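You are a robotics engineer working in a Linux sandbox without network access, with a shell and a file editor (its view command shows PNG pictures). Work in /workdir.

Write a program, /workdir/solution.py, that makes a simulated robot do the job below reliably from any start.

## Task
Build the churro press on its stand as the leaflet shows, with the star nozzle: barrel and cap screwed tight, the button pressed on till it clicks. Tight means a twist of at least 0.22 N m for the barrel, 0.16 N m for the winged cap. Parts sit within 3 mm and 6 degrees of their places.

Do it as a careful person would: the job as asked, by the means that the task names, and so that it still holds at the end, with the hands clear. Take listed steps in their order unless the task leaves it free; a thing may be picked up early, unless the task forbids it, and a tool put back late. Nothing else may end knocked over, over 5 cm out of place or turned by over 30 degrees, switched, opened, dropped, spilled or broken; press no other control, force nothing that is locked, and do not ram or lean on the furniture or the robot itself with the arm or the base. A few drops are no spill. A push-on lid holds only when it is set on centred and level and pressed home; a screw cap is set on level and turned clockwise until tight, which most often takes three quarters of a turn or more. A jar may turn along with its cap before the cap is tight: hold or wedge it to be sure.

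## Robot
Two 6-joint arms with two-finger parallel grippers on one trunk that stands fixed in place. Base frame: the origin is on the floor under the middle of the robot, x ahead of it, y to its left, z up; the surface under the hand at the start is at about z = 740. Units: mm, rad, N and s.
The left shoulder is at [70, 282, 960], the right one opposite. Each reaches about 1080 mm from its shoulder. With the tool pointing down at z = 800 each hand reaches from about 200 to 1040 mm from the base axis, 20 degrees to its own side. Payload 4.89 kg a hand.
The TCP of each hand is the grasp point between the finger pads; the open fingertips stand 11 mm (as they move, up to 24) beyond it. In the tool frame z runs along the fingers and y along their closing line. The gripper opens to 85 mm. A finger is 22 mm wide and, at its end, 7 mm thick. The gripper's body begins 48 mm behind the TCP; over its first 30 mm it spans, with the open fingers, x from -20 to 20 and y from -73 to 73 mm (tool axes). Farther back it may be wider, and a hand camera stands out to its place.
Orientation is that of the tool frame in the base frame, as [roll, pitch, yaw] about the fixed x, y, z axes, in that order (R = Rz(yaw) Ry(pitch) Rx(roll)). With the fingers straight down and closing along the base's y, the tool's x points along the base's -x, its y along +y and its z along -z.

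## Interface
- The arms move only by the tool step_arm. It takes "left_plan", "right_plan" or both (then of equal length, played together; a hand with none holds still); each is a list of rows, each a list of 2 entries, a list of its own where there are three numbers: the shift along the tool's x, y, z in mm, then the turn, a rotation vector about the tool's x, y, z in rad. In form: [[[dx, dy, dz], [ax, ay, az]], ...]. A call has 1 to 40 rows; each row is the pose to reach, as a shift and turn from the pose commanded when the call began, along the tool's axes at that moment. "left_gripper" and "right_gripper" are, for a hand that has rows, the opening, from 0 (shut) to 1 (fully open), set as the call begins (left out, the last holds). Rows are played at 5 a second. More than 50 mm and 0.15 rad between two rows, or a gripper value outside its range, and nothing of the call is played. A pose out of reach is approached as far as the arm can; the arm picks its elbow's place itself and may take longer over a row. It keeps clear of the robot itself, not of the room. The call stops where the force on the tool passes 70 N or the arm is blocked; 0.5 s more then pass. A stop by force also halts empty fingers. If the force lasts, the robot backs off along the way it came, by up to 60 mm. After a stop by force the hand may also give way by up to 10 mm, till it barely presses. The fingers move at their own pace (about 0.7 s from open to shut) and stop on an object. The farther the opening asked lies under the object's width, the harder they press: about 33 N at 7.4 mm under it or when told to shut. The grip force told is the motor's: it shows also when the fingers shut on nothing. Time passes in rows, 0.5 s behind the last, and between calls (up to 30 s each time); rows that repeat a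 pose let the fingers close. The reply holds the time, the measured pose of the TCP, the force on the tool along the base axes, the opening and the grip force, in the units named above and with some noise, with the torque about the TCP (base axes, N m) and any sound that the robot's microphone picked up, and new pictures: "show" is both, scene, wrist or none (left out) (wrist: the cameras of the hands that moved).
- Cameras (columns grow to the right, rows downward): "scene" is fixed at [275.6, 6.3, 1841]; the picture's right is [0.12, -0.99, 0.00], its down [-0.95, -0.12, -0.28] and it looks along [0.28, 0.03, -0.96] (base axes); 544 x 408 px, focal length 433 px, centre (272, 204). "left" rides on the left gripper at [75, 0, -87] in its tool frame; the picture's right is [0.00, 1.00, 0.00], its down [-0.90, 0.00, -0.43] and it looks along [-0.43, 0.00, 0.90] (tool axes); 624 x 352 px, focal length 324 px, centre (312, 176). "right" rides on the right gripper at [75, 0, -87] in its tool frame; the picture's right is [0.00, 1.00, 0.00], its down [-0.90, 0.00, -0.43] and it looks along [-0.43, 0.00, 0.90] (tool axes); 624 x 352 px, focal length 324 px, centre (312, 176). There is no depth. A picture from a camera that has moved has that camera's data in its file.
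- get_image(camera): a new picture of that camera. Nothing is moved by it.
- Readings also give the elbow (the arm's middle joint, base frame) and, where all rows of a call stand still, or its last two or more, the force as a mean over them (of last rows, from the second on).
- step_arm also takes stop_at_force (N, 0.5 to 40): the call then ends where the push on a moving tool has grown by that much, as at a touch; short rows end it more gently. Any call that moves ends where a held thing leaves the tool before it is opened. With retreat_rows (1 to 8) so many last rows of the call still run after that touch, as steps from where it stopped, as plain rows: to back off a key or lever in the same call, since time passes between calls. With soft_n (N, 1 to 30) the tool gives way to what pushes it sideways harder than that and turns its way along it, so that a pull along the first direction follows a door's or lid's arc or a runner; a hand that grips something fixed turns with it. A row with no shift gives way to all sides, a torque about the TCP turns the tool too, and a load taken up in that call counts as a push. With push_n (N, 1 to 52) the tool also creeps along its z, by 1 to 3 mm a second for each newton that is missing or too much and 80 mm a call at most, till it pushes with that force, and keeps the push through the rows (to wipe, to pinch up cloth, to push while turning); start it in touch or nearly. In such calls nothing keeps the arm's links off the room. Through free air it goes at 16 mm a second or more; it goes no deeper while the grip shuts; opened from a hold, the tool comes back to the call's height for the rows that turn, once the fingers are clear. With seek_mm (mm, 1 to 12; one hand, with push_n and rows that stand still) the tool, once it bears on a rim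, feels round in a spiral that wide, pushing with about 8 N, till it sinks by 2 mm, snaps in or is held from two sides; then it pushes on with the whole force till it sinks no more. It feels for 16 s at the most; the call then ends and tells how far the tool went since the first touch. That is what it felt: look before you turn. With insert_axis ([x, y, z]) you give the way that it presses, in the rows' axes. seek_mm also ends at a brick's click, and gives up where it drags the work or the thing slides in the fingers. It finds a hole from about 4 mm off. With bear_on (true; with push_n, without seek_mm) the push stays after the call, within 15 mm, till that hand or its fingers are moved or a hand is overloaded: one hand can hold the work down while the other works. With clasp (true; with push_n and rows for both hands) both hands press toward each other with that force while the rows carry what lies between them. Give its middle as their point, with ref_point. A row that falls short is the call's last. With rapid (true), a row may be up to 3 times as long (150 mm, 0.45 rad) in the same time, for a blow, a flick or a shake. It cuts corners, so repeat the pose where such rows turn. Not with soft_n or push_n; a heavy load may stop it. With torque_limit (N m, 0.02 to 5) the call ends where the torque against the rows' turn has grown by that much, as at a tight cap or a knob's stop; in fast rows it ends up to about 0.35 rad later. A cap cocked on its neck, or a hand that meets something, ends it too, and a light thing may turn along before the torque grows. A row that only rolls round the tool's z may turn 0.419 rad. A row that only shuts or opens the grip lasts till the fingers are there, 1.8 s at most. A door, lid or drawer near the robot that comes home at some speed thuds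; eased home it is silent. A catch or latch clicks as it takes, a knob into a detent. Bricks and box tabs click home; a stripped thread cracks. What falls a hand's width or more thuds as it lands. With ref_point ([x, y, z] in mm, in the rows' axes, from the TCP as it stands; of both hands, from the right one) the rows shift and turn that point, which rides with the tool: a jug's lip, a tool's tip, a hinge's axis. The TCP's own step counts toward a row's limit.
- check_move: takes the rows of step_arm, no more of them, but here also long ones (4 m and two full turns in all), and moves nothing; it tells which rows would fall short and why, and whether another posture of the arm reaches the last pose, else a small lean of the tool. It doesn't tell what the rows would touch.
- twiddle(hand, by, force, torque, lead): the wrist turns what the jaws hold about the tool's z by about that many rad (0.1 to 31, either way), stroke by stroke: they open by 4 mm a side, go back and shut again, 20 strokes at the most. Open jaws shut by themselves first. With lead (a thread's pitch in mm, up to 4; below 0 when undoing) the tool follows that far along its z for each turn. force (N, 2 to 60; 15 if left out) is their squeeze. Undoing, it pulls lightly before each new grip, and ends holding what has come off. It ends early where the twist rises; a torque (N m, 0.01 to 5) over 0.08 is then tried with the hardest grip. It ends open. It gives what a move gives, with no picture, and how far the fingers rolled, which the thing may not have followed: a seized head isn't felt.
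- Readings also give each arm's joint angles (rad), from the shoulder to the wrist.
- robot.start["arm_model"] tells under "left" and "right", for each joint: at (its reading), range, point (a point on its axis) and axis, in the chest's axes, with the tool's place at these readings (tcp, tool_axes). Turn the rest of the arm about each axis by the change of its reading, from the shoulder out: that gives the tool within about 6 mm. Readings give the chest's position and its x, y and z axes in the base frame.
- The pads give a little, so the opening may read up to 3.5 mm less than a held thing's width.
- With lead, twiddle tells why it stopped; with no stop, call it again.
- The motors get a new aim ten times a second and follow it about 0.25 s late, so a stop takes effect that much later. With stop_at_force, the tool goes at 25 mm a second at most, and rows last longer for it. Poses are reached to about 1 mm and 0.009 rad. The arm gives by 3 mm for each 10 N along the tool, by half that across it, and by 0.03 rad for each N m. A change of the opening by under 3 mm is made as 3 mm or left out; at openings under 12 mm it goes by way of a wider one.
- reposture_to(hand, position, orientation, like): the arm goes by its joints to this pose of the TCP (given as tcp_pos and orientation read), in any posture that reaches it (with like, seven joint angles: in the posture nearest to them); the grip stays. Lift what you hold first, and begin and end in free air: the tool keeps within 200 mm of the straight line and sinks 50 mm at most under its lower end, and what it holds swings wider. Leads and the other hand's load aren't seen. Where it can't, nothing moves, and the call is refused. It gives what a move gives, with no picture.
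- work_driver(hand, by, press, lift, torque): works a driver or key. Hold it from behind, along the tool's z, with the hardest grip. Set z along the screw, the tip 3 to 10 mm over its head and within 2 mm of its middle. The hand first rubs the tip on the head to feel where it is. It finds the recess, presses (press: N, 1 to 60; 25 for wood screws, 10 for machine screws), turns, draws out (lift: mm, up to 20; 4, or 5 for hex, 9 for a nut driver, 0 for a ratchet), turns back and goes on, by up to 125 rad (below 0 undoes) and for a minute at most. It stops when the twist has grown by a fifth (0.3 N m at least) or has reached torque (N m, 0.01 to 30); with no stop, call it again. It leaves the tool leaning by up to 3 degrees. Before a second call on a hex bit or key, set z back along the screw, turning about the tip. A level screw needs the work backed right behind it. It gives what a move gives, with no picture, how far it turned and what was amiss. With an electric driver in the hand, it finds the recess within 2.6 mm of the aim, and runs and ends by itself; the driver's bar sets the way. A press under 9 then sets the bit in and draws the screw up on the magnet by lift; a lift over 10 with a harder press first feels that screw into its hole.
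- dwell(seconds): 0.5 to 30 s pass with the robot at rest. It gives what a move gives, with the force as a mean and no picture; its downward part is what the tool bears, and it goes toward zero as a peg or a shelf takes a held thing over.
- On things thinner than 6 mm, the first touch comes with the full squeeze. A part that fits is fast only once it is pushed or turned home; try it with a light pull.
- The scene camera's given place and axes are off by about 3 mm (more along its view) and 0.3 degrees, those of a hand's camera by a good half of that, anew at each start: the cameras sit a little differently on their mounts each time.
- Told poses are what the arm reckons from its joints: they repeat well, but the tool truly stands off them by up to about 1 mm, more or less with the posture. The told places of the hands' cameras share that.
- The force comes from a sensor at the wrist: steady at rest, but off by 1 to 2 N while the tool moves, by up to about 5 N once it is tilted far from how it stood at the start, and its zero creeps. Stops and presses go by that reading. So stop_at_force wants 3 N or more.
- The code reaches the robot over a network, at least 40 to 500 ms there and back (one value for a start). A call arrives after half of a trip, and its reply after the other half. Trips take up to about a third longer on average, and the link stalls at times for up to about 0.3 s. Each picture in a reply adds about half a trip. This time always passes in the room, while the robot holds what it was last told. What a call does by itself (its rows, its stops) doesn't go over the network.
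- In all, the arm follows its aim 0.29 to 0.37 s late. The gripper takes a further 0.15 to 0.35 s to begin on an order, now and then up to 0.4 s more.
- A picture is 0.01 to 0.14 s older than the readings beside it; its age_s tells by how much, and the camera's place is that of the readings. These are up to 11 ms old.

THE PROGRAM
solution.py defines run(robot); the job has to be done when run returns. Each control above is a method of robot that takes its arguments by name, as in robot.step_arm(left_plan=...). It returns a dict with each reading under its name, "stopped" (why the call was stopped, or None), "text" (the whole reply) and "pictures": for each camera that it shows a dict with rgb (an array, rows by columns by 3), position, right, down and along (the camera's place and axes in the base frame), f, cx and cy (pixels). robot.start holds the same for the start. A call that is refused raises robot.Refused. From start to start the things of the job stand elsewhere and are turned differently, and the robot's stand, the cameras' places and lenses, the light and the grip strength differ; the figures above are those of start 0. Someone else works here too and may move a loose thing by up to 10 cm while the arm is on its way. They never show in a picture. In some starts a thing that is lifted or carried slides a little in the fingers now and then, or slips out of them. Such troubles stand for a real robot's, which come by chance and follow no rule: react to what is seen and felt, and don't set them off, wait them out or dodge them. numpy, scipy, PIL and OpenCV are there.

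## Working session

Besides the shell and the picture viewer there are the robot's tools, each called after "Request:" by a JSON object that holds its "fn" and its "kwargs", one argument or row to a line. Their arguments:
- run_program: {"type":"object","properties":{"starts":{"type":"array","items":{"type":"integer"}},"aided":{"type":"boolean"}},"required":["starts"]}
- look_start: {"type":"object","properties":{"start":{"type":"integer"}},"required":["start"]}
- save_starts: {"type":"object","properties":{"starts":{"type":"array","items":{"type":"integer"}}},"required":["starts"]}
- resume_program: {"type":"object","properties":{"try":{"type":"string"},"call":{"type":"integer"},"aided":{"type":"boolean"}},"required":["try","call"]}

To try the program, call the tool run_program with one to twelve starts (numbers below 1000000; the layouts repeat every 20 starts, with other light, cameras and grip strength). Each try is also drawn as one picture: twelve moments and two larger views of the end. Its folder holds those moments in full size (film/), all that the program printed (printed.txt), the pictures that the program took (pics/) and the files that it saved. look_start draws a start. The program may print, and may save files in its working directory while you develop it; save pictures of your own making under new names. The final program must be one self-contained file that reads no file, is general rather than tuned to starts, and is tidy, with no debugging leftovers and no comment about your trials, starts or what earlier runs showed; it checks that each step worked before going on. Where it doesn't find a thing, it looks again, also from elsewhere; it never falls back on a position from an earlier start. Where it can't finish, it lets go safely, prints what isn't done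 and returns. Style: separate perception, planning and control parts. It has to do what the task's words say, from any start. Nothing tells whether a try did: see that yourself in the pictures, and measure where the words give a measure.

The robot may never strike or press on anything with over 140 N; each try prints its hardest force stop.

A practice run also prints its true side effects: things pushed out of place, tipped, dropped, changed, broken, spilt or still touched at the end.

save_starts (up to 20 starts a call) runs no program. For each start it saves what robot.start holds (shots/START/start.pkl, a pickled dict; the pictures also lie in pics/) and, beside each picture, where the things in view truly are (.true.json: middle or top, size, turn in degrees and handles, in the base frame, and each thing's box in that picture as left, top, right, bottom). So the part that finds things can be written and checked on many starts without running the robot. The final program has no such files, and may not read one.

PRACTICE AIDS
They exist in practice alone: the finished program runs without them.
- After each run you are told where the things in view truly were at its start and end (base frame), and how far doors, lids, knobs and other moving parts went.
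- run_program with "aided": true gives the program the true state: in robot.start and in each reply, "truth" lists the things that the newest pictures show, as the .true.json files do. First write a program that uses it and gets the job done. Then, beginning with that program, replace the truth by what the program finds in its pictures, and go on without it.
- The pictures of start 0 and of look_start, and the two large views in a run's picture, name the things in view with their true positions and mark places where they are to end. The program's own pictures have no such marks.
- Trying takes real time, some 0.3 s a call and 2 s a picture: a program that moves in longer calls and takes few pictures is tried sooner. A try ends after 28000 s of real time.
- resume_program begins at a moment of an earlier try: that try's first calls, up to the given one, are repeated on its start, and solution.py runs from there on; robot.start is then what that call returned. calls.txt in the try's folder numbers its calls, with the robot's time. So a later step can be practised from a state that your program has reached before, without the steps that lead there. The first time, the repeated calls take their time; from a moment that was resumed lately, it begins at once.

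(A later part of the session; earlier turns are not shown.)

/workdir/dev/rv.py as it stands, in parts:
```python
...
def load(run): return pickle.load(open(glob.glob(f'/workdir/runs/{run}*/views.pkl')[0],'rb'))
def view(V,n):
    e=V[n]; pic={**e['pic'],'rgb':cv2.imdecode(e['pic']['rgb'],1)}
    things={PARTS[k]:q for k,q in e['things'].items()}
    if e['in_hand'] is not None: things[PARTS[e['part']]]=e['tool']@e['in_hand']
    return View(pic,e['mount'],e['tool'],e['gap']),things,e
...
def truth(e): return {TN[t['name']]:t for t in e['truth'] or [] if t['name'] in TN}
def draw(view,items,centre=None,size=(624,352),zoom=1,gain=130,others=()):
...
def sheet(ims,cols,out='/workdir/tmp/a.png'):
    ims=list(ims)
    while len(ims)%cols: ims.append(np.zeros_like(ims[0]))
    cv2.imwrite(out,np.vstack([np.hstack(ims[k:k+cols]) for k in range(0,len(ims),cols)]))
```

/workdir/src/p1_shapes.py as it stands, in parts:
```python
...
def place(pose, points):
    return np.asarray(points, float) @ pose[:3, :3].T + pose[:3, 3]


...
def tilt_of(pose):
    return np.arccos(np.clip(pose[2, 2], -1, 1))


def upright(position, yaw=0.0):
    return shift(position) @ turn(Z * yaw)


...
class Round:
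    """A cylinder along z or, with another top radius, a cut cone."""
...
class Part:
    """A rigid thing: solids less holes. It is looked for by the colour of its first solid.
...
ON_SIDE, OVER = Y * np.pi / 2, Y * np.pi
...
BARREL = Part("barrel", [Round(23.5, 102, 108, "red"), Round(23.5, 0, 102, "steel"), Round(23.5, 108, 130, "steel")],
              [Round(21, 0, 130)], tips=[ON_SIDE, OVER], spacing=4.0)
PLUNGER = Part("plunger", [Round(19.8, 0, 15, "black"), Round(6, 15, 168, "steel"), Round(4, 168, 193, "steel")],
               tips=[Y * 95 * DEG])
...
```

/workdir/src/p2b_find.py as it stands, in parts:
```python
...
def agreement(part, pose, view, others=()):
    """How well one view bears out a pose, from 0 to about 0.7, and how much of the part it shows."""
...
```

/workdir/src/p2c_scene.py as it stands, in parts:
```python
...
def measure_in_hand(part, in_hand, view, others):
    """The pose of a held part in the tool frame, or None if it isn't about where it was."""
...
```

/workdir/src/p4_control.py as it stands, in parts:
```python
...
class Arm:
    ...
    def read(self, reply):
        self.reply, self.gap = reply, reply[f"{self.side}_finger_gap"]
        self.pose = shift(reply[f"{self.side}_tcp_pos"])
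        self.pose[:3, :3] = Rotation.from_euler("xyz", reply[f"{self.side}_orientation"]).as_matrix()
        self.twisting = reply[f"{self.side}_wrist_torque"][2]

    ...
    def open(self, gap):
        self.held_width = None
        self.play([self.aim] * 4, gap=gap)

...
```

View /workdir/tmp/a.png

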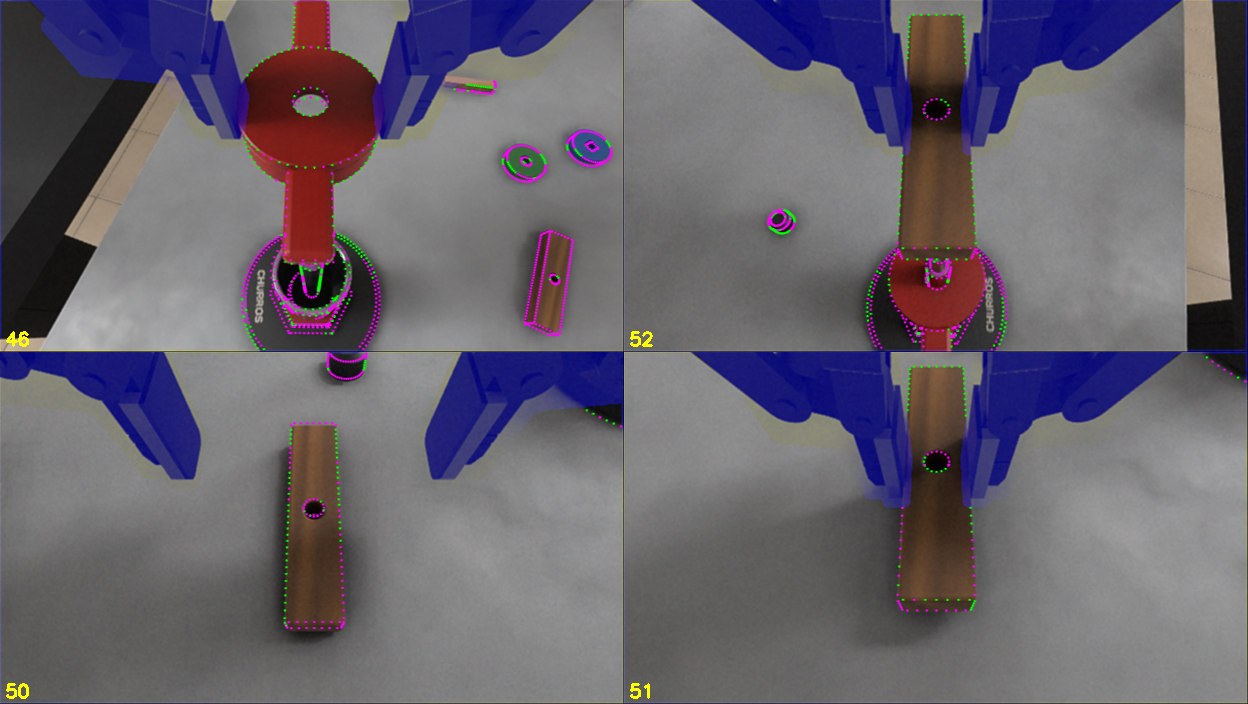

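```bash
cd /workdir && head -n 150 runs/020*/printed.txt | cut -c1-200
```

```text
[19 p8 t42] stock missing [] NOREST 9.4s [('seal', 'err[  4.4   3.8 -10.9] tilt0/0')] standyaw -73 -74.0
[19 p8 t42] == stand
[19 p8 t42] == nozzle ring
[19 p8 t42]  plan ('left', True, 'lean0', array([457. ,  84.5, 759.4])) 0.0s
[23 p9 t62]  find nozzle ring True 0.58 err[-0.4 -1.5  1.3] tilt0/0 0.2s
[23 p9 t62]  plan ('left', True, 'lean0', array([457. ,  84.5, 759.4])) 0.0s
[25 p10 t67]  find nozzle ring True 0.63 err[-0.1 -0.8  0.8] tilt0/0 0.2s
[29 p10 t74]  shut 56.0 32.2
[31 p11 t76]  hand 0.66 d [ 0.1  0.  -0.1] [-0.  -0.1  0.1] err[ 0.2 -0.6  0.7] tilt0/0
[33 p12 t81]  hand 0.63 d [ 0.1 -0.1 -0.1] [0.1 0.1 0.1] err[ 0.2 -0.1  0.9] tilt0/0
[33 p12 t81]  base True stand 0.52 err[ 0.4 -0.7  0.6] tilt0/0
[35 p13 t84]  hand 0.62 d [ 0.1  0.  -0.1] [-0.   0.1 -0. ] err[ 0.1 -0.1  0.9] tilt0/0
[37 p13 t88]  touch True h0.5 [-0.4 -0.1  1.1]
[41 p14 t93]  seated nozzle ring True 0.63 [-0.8  0.2  0.3] err[-0.3 -0.5  0.9] tilt0/0
[41 p14 t93] == star nozzle
[41 p14 t93]  plan ('left', True, 'lean0', array([456.6,  85.4, 781.6])) 0.1s
[44 p15 t100]  find star nozzle True 0.56 err[ 0.6 -1.9  1. ] tilt0/0 0.1s
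[44 p15 t100]  plan ('left', True, 'lean0', array([456.6,  85.4, 781.6])) 0.0s
[46 p16 t106]  find star nozzle True 0.55 err[ 0.7 -0.6  0.8] tilt0/0 0.1s
[50 p16 t113]  shut 46.4 33.5
[52 p17 t115]  hand 0.63 d [ 0.4 -0.  -0.5] [0.1 1.  0. ] err[ 0.2 -0.2  1.7] tilt1/0
[54 p18 t121]  hand 0.63 d [ 0.1 -0.   0. ] [0.1 0.3 0.1] err[-0.  -0.9  1.2] tilt0/1
[54 p18 t121]  base True stand 0.48 err[ 0.4 -0.6  0.5] tilt0/0 nozzle ring 0.62 err[-0.1 -0.5  0.9] tilt0/0
[56 p19 t124]  hand 0.65 d [ 0.4 -0.  -0.6] [0.1 0.3 0.2] err[-0.5 -0.   1.7] tilt1/1
[58 p19 t127]  touch True h19.8 [0.3 0.3 0.7]
[62 p20 t132]  seated star nozzle True 0.66 [ 0.2  0.3 -0.5] err[ 1.  -0.3  0. ] tilt0/0
[62 p20 t132] == seal
[62 p20 t132]  plan ('left', True, 'lean0', array([456.8,  85.4, 785. ])) 0.0s
[65 p21 t140]  find seal True 0.55 err[ 1.9 -0.9  0.3] tilt0/0 0.3s
[65 p21 t140]  plan ('left', True, 'lean0', array([456.8,  85.4, 785. ])) 0.0s
[67 p22 t145]  find seal True 0.50 err[ 1.3 -0.4  0.6] tilt0/0 0.3s
[71 p22 t153]  shut 8.4 32.9
[73 p23 t155]  hand 0.39 d [-0.5 -0.3 -0.4] [-0.   0.1  0. ] err[ 0.9 -0.2  0.8] tilt0/1
[75 p24 t160]  hand 0.45 d [ 0.4  0.1 -0.4] [-0.   0.6  0. ] err[ 0.4 -0.9  0.8] tilt0/0
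[75 p24 t160]  base True stand 0.42 err[ 0.7 -1.   0.5] tilt0/0 nozzle ring 0.71 err[ 0.1 -0.9  1. ] tilt0/0
[77 p25 t163]  hand 0.60 d [-0.  -0.   0.1] [ 0.   0.1 -0. ] err[ 0.7 -0.9  0.4] tilt0/0
[79 p25 t166]  touch True h12.5 [-0.1  0.   0.7]
[83 p26 t172]  seated seal True 0.69 [-0.3  1.2 -0.8] err[ 0.7 -0.7 -0.8] tilt1/0
[83 p26 t172] == barrel
[83 p26 t172]  plan None 0.0s
[83 p26 t172]  plan ('left', False, 'lean45', array([773.5, -47.7, 744. ])) 0.5s
[85 p27 t178]  find barrel True 0.33 err[-0.1 -1.1  0.7] tilt90/90 0.2s
[85 p27 t178]  plan None 0.0s
[85 p27 t178]  plan ('left', False, 'lean45', array([773.9, -48.1, 744. ])) 0.4s
[87 p28 t184]  find barrel True 0.42 err[ 0.4 -0.   0.7] tilt90/90 0.3s
[91 p28 t193]  shut 46.7 33.1
[93 p29 t195]  hand 0.24 d [-1.1 -0.2  1.8] [ 0.  -0.3  0.2] err[2.6 1.2 0.2] tilt90/90
[95 p30 t200]  hand 0.35 d [0.2 0.1 0.3] [-0.   0.2 -0. ] err[-0.2 -1.4 -1.7] tilt0/1
[97 p30 t203]  touch True z738.6 [-1.6 -0.4  1. ]
[99 p30 t208]  plan ('right', True, 'lean0', array([457. ,  85.1, 785. ])) 0.0s
[104 p31 t223]  find barrel True 0.48 err[ 0.1  1.2 -1.6] tilt0/0 0.2s
[104 p31 t223]  plan ('right', True, 'lean0', array([457. ,  85.1, 785. ])) 0.0s
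[106 p32 t227]  find barrel True 0.38 err[ 0.1  1.1 -0.1] tilt0/0 0.3s
[110 p32 t235]  shut 46.7 33.0
[112 p33 t238]  hand 0.48 d [ 0.5 -0.8  1.7] [ 0.2  0.8 -0. ] err[ 0.2  1.  -1.9] tilt1/0
[114 p34 t243]  hand 0.53 d [-0.5  0.   0. ] [ 0.  -0.2 -0. ] err[ 0.   0.9 -2. ] tilt0/0
[114 p34 t243]  base True stand 0.44 err[-0.6  0.6  0.2] tilt0/0 nozzle ring 0.71 err[-0.9  0.7  0.7] tilt0/0
[116 p35 t246]  hand 0.52 d [ 0.7 -0.1 -0.1] [ 0.   0.3 -0. ] err[-0.2  1.  -1.3] tilt0/0
[118 p35 t249]  touch True h5.7 [1.5 0.4 0. ]
[119 p35 t254]  screw 2.71/2.71 M 0.02 h4.1 [ 1.8 -1.   2.6] 
[126 p35 t272]  shut 46.4 33.1
[129 p35 t282]  screw 5.76/5.76 M 0.03 h1.2 [ 0.5 -1.9  0.6] 
[136 p35 t299]  shut 46.7 33.3
[139 p35 t310]  screw 5.76/5.76 M 0.02 h-1.3 [ 0.2 -0.7  0.3] 
[146 p35 t327]  shut 46.7 32.3
[147 p35 t329]  screw 1.08/1.08 M 0.03 h-1.8 [ 0.6 -0.6  3.6] 
[149 p35 t338]  screw 0.50/0.60 M 0.0 h-2.2 [ 0.5 -0.1  1.3] STOP
[150 p35 t340]  screw 0.01/0.02 M 0.16 h-2.2 [0.1 0.2 0.6] 
[151 p35 t340]  screw 0.01/0.01 M 0.21 h-2.2 [ 0.4 -0.2  0.2] 
[152 p35 t341]  screw 0.01/0.01 M 0.19 h-2.2 [ 0.1 -0.4  0.6] 
[153 p35 t342]  screw 0.01/0.01 M 0.25 h-2.2 [-0.2  0.1  0.2] 
[154 p35 t343]  screw 0.01/0.01 M 0.21 h-2.2 [-0.6 -0.3 -0.3] 
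[155 p35 t344]  screw 0.01/0.01 M 0.27 h-2.2 [-0.3  0.9  0.2] 
[156 p35 t345]  screw 0.01/0.01 M 0.29 h-2.2 [0.1 0.7 0.3] 
[157 p35 t346]  screw 0.01/0.01 M 0.33 h-2.2 [-0.3  0.8  0.5] 
[161 p36 t352]  seated barrel True 0.48 [ 0.4 -0.5 -0.2] err[-0.4  0.1  0. ] tilt0/0
[161 p36 t352] == plunger
[161 p36 t352]  plan ('right', True, 'lean0', array([456.5,  86.1, 777.2])) 0.1s
[164 p37 t359]  find plunger True 0.45 err[-0.5  0.6 -0.3] tilt0/0 0.7s
[164 p37 t359]  plan ('right', True, 'lean0', array([456.5,  86.1, 777.2])) 0.1s
[166 p38 t363]  find plunger True 0.51 err[-0.1  0.5 -0.4] tilt0/0 0.4s
[170 p38 t372]  shut 12.0 32.6
[172 p39 t374]  hand 0.54 d [-0.   0.2  1.5] [ 0.   0.4 -0. ] err[ 0.2  0.4 -1.3] tilt0/0
[175 p40 t382]  hand 0.53 d [ 0.1 -0.1 -0. ] [ 0.  0. -0.] err[-0.4  0.4 -1.5] tilt0/1
[175 p40 t382]  base True stand 0.44 err[-0.9  0.5 -0.2] tilt0/0 barrel 0.40 err[-1.3 -0.  -0.4] tilt0/0
[177 p41 t386]  hand 0.50 d [ 0.1 -0.1 -0.2] [ 0.  -0.1 -0. ] err[ 0.3  0.5 -1.8] tilt0/0
[182 p41 t404]  touch True h-0.8 [-0.4  0.5  0.2]
[186 p42 t410]  seated plunger True 0.43 [1.3 1.1 0.3] err[-0.5  0.8 -0.4] tilt0/0
[186 p42 t410] == winged cap
[186 p42 t410]  plan ('right', True, 'lean0', array([455.6,  86. , 900.8])) 0.0s
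[188 p43 t416]  find winged cap True 0.61 err[-0.3  0.7 -0.5] tilt0/0 0.3s
[188 p43 t416]  plan ('right', True, 'lean0', array([455.6,  86. , 900.8])) 0.0s
[191 p44 t423]  find winged cap True 0.40 err[ 0.2  1.3 -0.6] tilt0/0 0.7s
[195 p44 t431]  shut 54.7 32.6
[197 p45 t433]  hand 0.45 d [ 0.2 -0.  -0.3] [ 0.  -0.3  0.4] err[ 0.2  1.  -0.2] tilt0/0
[200 p46 t442]  hand 0.45 d [-0.2  0.   0.2] [ 0.  -0.1 -0.1] err[-0.2  0.5 -0.8] tilt0/0
[200 p46 t442]  base True stand 0.49 err[-0.1  0.4 -0.1] tilt0/0 barrel 0.34 err[-0.2  0.2 -0.3] tilt0/0 plunger 0.44 err[-0.5  0.2 -0.3] tilt0/0
[202 p47 t446]  hand 0.44 d [-0.  0.  0.] [0.1 0.  0.1] err[-0.5  0.5  0. ] tilt0/1
[205 p47 t456]  touch True h6.0 [0.  0.1 1.6]
[207 p47 t464]  screw 4.02/4.01 M 0.03 h4.0 [ 0.2 -0.4  3.6] 
[213 p47 t476]  shut 54.7 32.7
[215 p47 t482]  screw 3.14/3.14 M 0.03 h2.5 [1.3 1.1 3.8] 
[221 p47 t494]  shut 54.7 32.6
[223 p47 t501]  screw 3.14/3.14 M 0.03 h1.2 [0.2 0.7 3.4] 
[229 p47 t513]  shut 54.7 32.2
[230 p47 t517]  screw 1.87/1.87 M 0.07 h0.4 [0.1 0.7 3. ] 
[231 p47 t523]  screw 0.22/0.60 M -0.04 h0.2 [0.3 1.6 1.5] STOP
[232 p47 t524]  screw 0.01/0.02 M 0.19 h0.2 [0.5 0.6 0. ] 
[233 p47 t525]  screw 0.01/0.01 M 0.2 h0.2 [0.2 0.4 0.7] 
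[234 p47 t526]  screw 0.00/0.01 M 0.2 h0.2 [0.  0.2 0.6] 
[235 p47 t527]  screw 0.01/0.01 M 0.21 h0.2 [0.6 0.1 0.9] 
[236 p47 t528]  screw 0.01/0.01 M 0.22 h0.2 [0.8 0.4 1.1] 
[237 p47 t529]  screw 0.01/0.01 M 0.23 h0.2 [0.2 0.3 1.1] 
[238 p47 t530]  screw 0.01/0.01 M 0.25 h0.2 [0.5 0.  0.5] 
[239 p47 t531]  screw 0.01/0.01 M 0.24 h0.2 [0.4 0.4 1.3] 
[240 p47 t532]  screw 0.01/0.01 M 0.24 h0.2 [0.4 0.4 0.5] 
[241 p47 t533]  screw 0.01/0.01 M 0.25 h0.2 [0.4 0.4 0.3] 
[242 p47 t534]  screw 0.01/0.01 M 0.26 h0.2 [-0.1  0.1  0.3] 
[243 p47 t535]  screw 0.01/0.01 M 0.28 h0.2 [0.6 0.1 0. ] 
[247 p48 t541]  seated winged cap True 0.50 [ 0.2  0.3 -0.1] err[-0.2  0.6 -0.4] tilt0/0
[247 p48 t541] == wooden handle
[247 p48 t541]  plan ('left', True, 'lean0', array([456.9,  86.5, 944.9])) 0.0s
[251 p49 t553]  find wooden handle True 0.65 err[ 0.7 -1.8  0.5] tilt0/0 0.3s
[251 p49 t553]  plan ('left', True, 'lean0', array([456.9,  86.5, 944.9])) 0.0s
[253 p50 t559]  find wooden handle True 0.54 err[ 0.8 -0.6  0.3] tilt0/0 0.3s
[257 p50 t566]  shut 23.9 33.3
[259 p51 t569]  hand 0.55 d [ 0.5  0.  -0.7] [-0.   0.6 -0.1] err[ 0.8 -0.1  1.2] tilt1/0
[262 p52 t576]  hand 0.65 d [-0.2 -0.1  0.4] [ 0.  -0.4 -0. ] err[ 0.1 -0.2 -0.1] tilt1/1
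[262 p52 t576]  base False stand 0.40 err[ 0.1 -1.1  0.7] tilt0/0 plunger 0.03 err[-0.3 -1.3  0.5] tilt0/0
[264 p53 t580]  find stand False 0.11  0.2s
wooden handle: the press isn't where it was; trying again
[266 p54 t584]  hand 0.64 d [ 0. -0.  0.] [ 0. -0.  0.] err[-0.1  0.3  0. ] tilt0/0
[266 p54 t584]  base False stand 0.41 err[ 0.5 -1.   0.5] tilt0/0 plunger 0.05 err[ 0.  -1.2  0.4] tilt0/0
[268 p55 t589]  find stand False 0.11  0.2s
wooden handle: the press isn't where it was; trying again
[270 p56 t593]  hand 0.62 d [-0. -0.  0.] [ 0.  0. -0.] err[ 0.3 -0.4  0.5] tilt0/0
[270 p56 t593]  base False stand 0.39 err[ 0.1 -0.8  0.7] tilt0/0 plunger 0.04 err[-0.3 -1.   0.5] tilt0/0
[272 p57 t597]  find stand False 0.09  0.1s
wooden handle: the press isn't where it was; trying again
[274 p58 t601]  hand 0.62 d [ 0.  -0.  -0.1] [0. 0. 0.] err[ 0.2 -0.5  0. ] tilt0/0
[274 p58 t601]  base False stand 0.40 err[ 0.5 -0.6  0.7] tilt0/0 plunger 0.06 err[ 0.  -0.8  0.5] tilt0/0
[276 p59 t606]  find stand False 0.07  0.1s
wooden handle: the press isn't where it was; trying again
[278 p60 t610]  hand 0.64 d [-0. -0.  0.] [ 0. -0.  0.] err[-0.3  0.  -0.1] tilt0/0
[278 p60 t610]  base False stand 0.41 err[-0.2 -0.7  0.5] tilt0/0 plunger 0.05 err[-0.7 -0.9  0.3] tilt0/0
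[280 p61 t614]  find stand False 0.06  0.2s
wooden handle: the press isn't where it was; trying again
[282 p62 t618]  hand 0.62 d [-0. -0.  0.] [ 0. -0.  0.] err[-0.1 -0.6  0.7] tilt0/0
[282 p62 t618]  base False stand 0.38 err[ 0.4 -1.3  0.7] tilt0/0 plunger 0.06 err[-0.  -1.6  0.5] tilt0/0
[284 p63 t622]  find stand False 0.12  0.2s
```

```bash
cd /workdir && cat > dev/t7.py <<'E'
exec(open('/workdir/dev/rv.py').read())
V=load('020'); ims=[]
for n,part in ((33,BARREL),(35,BARREL),(39,PLUNGER),(41,PLUNGER)):
    v,T,e=view(V,n); t=truth(e)[part]
    pose=upright(np.array(t['centre'])-part.middle+[0,0.6,-0.3])
    print(t['centre'],t.get('size'),T[part][:3,3],pose[:3,3])
    c=place(pose,[0,0,110 if part is BARREL else 165])
    ims.append(draw(v,[(part,pose)],c,(260,260),2.4))
sheet(ims,2)
E
python3 dev/t7.py
```

```text
[773.0, -48.0, 817.0] [47.0, 47.0, 130.0] [772.87 -46.5  751.83] [773.  -47.4 751.7]
[456.0, 86.0, 860.0] [47.0, 47.0, 130.0] [456.01  87.18 793.62] [456.   86.6 794.7]
[781.0, -221.0, 848.0] [40.0, 40.0, 194.0] [ 780.35 -220.87  751.65] [ 781.  -220.4  751.2]
[455.0, 86.0, 1012.0] [40.0, 40.0, 194.0] [455.22  86.68 913.5 ] [455.   86.6 915.2]
```

View /workdir/tmp/a.png

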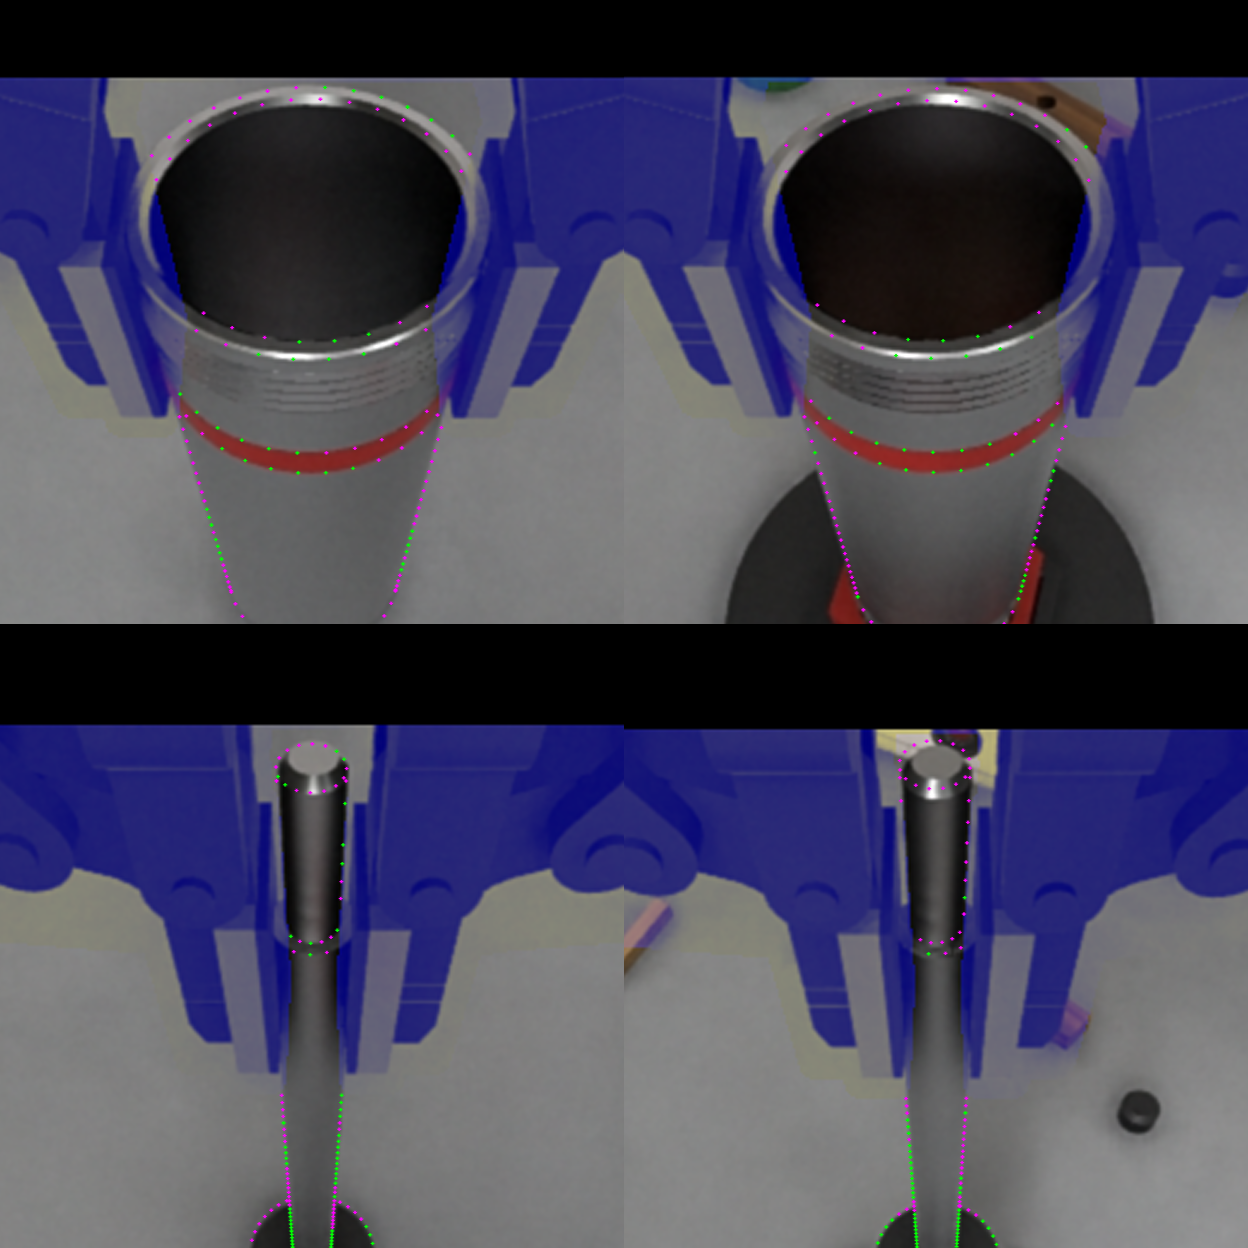

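```bash
cd /workdir && cat > dev/t7.py <<'E'
exec(open('/workdir/dev/rv.py').read())
V=load('020')
def barrel(r,c,rt,oc):
    s=[Round(23.5, 102, 108, "red"), Round(23.5, 0, 102, "steel"), Round(23.5, 108, 130-oc, "steel")]
    if oc: s.append(Round(23.5,130-oc,130,"steel",23.5-oc))
    h=[Round(r,0,130-c)]+([Round(r,130-c,130,top_radius=rt)] if rt else [Round(r+1.5,130-c,130)])
    return Part("barrel",s,h,tips=[ON_SIDE,OVER],spacing=4.0)
def plunger(top,c,rt):
    return Part("plunger", [Round(19.8, 0, 15, "black"), Round(6, 15, 168, "steel"), Round(4, 168, top-c, "steel"),Round(4,top-c,top,"steel",rt)])
def test(m,part,ns):
    out=[]
    for n in ns:
        v,T,e=view(V,n); t=truth(e)[part]
        oth=[(p,q) for p,q in T.items() if p is not part]
        r=measure_in_hand(m,e['in_hand'],v,oth); p=v.tool@r
        out.append(f"{agreement(m,p,v,oth)[0]:.2f} {place(p,part.middle)-t['centre']} t{np.degrees(tilt_of(p)):.1f}")
    return ' | '.join(out)
print('old',test(BARREL,BARREL,(33,34,35)))
for a in [(20.3,1.5,21.8,0),(20.3,1.5,21.8,0.8),(20.3,2,22.3,0),(20.5,1.5,22,0),(20.5,1.5,22,0.7),(20,1.5,21.5,0),(20,2,22,0)]:
    print(a,test(barrel(*a),BARREL,(33,34,35)))
print('old',test(PLUNGER,PLUNGER,(39,40,41)))
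for a in [(194,1.5,2.8),(193.5,1.5,2.8),(193,1.5,2.8),(193,1.2,2.8),(193,1,3),(193,2,2.8)]:
    print(a,test(plunger(*a),PLUNGER,(39,40,41)))
E
python3 dev/t7.py
```

```text
old 0.48 [ 0.22  0.98 -1.89] t0.6 | 0.53 [ 0.04  0.92 -1.98] t0.1 | 0.52 [-0.18  1.   -1.26] t0.4
(20.3, 1.5, 21.8, 0) 0.46 [-0.01  0.91 -0.2 ] t0.1 | 0.41 [-0.2   0.75 -0.65] t0.2 | 0.46 [-0.91  0.52  0.4 ] t0.7
(20.3, 1.5, 21.8, 0.8) 0.38 [-0.07  0.9  -0.27] t0.2 | 0.41 [-0.84  0.2   1.15] t0.3 | 0.49 [-0.78  0.6   1.75] t0.4
(20.3, 2, 22.3, 0) 0.40 [ 0.03  0.92 -0.2 ] t0.2 | 0.37 [ 0.08  0.94 -2.13] t0.1 | 0.35 [-0.09  1.04 -1.4 ] t0.4
(20.5, 1.5, 22, 0) 0.42 [-0.    0.91 -0.27] t0.1 | 0.37 [-0.61  0.42  0.73] t0.1 | 0.42 [-1.04  0.46  0.43] t0.8
(20.5, 1.5, 22, 0.7) 0.42 [-0.43  0.83  0.91] t0.1 | 0.44 [-0.75  0.29  0.83] t0.3 | 0.52 [-0.71  0.65  1.51] t0.4
(20, 1.5, 21.5, 0) 0.43 [-0.05  0.9  -0.02] t0.1 | 0.43 [-0.5   0.53 -0.08] t0.2 | 0.46 [-0.71  0.66 -1.7 ] t1.5
(20, 2, 22, 0) 0.43 [ 0.01  0.92 -0.28] t0.2 | 0.44 [-0.39  0.61 -0.43] t0.2 | 0.42 [-0.64  0.69 -2.12] t1.7
old 0.54 [ 0.16  0.38 -1.33] t0.5 | 0.53 [-0.44  0.41 -1.49] t0.3 | 0.50 [ 0.27  0.54 -1.76] t0.0
(194, 1.5, 2.8) 0.56 [-0.46  0.36 -0.15] t0.3 | 0.53 [-0.9   0.12 -0.41] t0.4 | 0.50 [ 0.03  0.37 -0.98] t0.0
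(193.5, 1.5, 2.8) 0.54 [-0.34  0.36  0.06] t0.5 | 0.52 [-0.72  0.23 -0.31] t0.2 | 0.48 [ 0.16  0.45 -0.81] t0.1
(193, 1.5, 2.8) 0.53 [-0.09  0.37  0.18] t0.6 | 0.51 [-0.76  0.21  0.15] t0.2 | 0.48 [ 0.    0.35 -0.12] t0.1
(193, 1.2, 2.8) 0.52 [-0.44  0.35  0.52] t0.5 | 0.50 [-0.28  0.52 -0.67] t0.2 | 0.47 [ 0.1   0.41 -0.29] t0.2
(193, 1, 3) 0.50 [-0.3   0.35  0.24] t0.6 | 0.48 [-0.61  0.31 -0.43] t0.2 | 0.44 [ 0.03  0.37 -0.56] t0.1
(193, 2, 2.8) 0.52 [-0.06  0.37  0.19] t0.7 | 0.49 [ 0.17  0.81 -1.13] t0.5 | 0.48 [ 0.6   0.73 -0.91] t0.5
```

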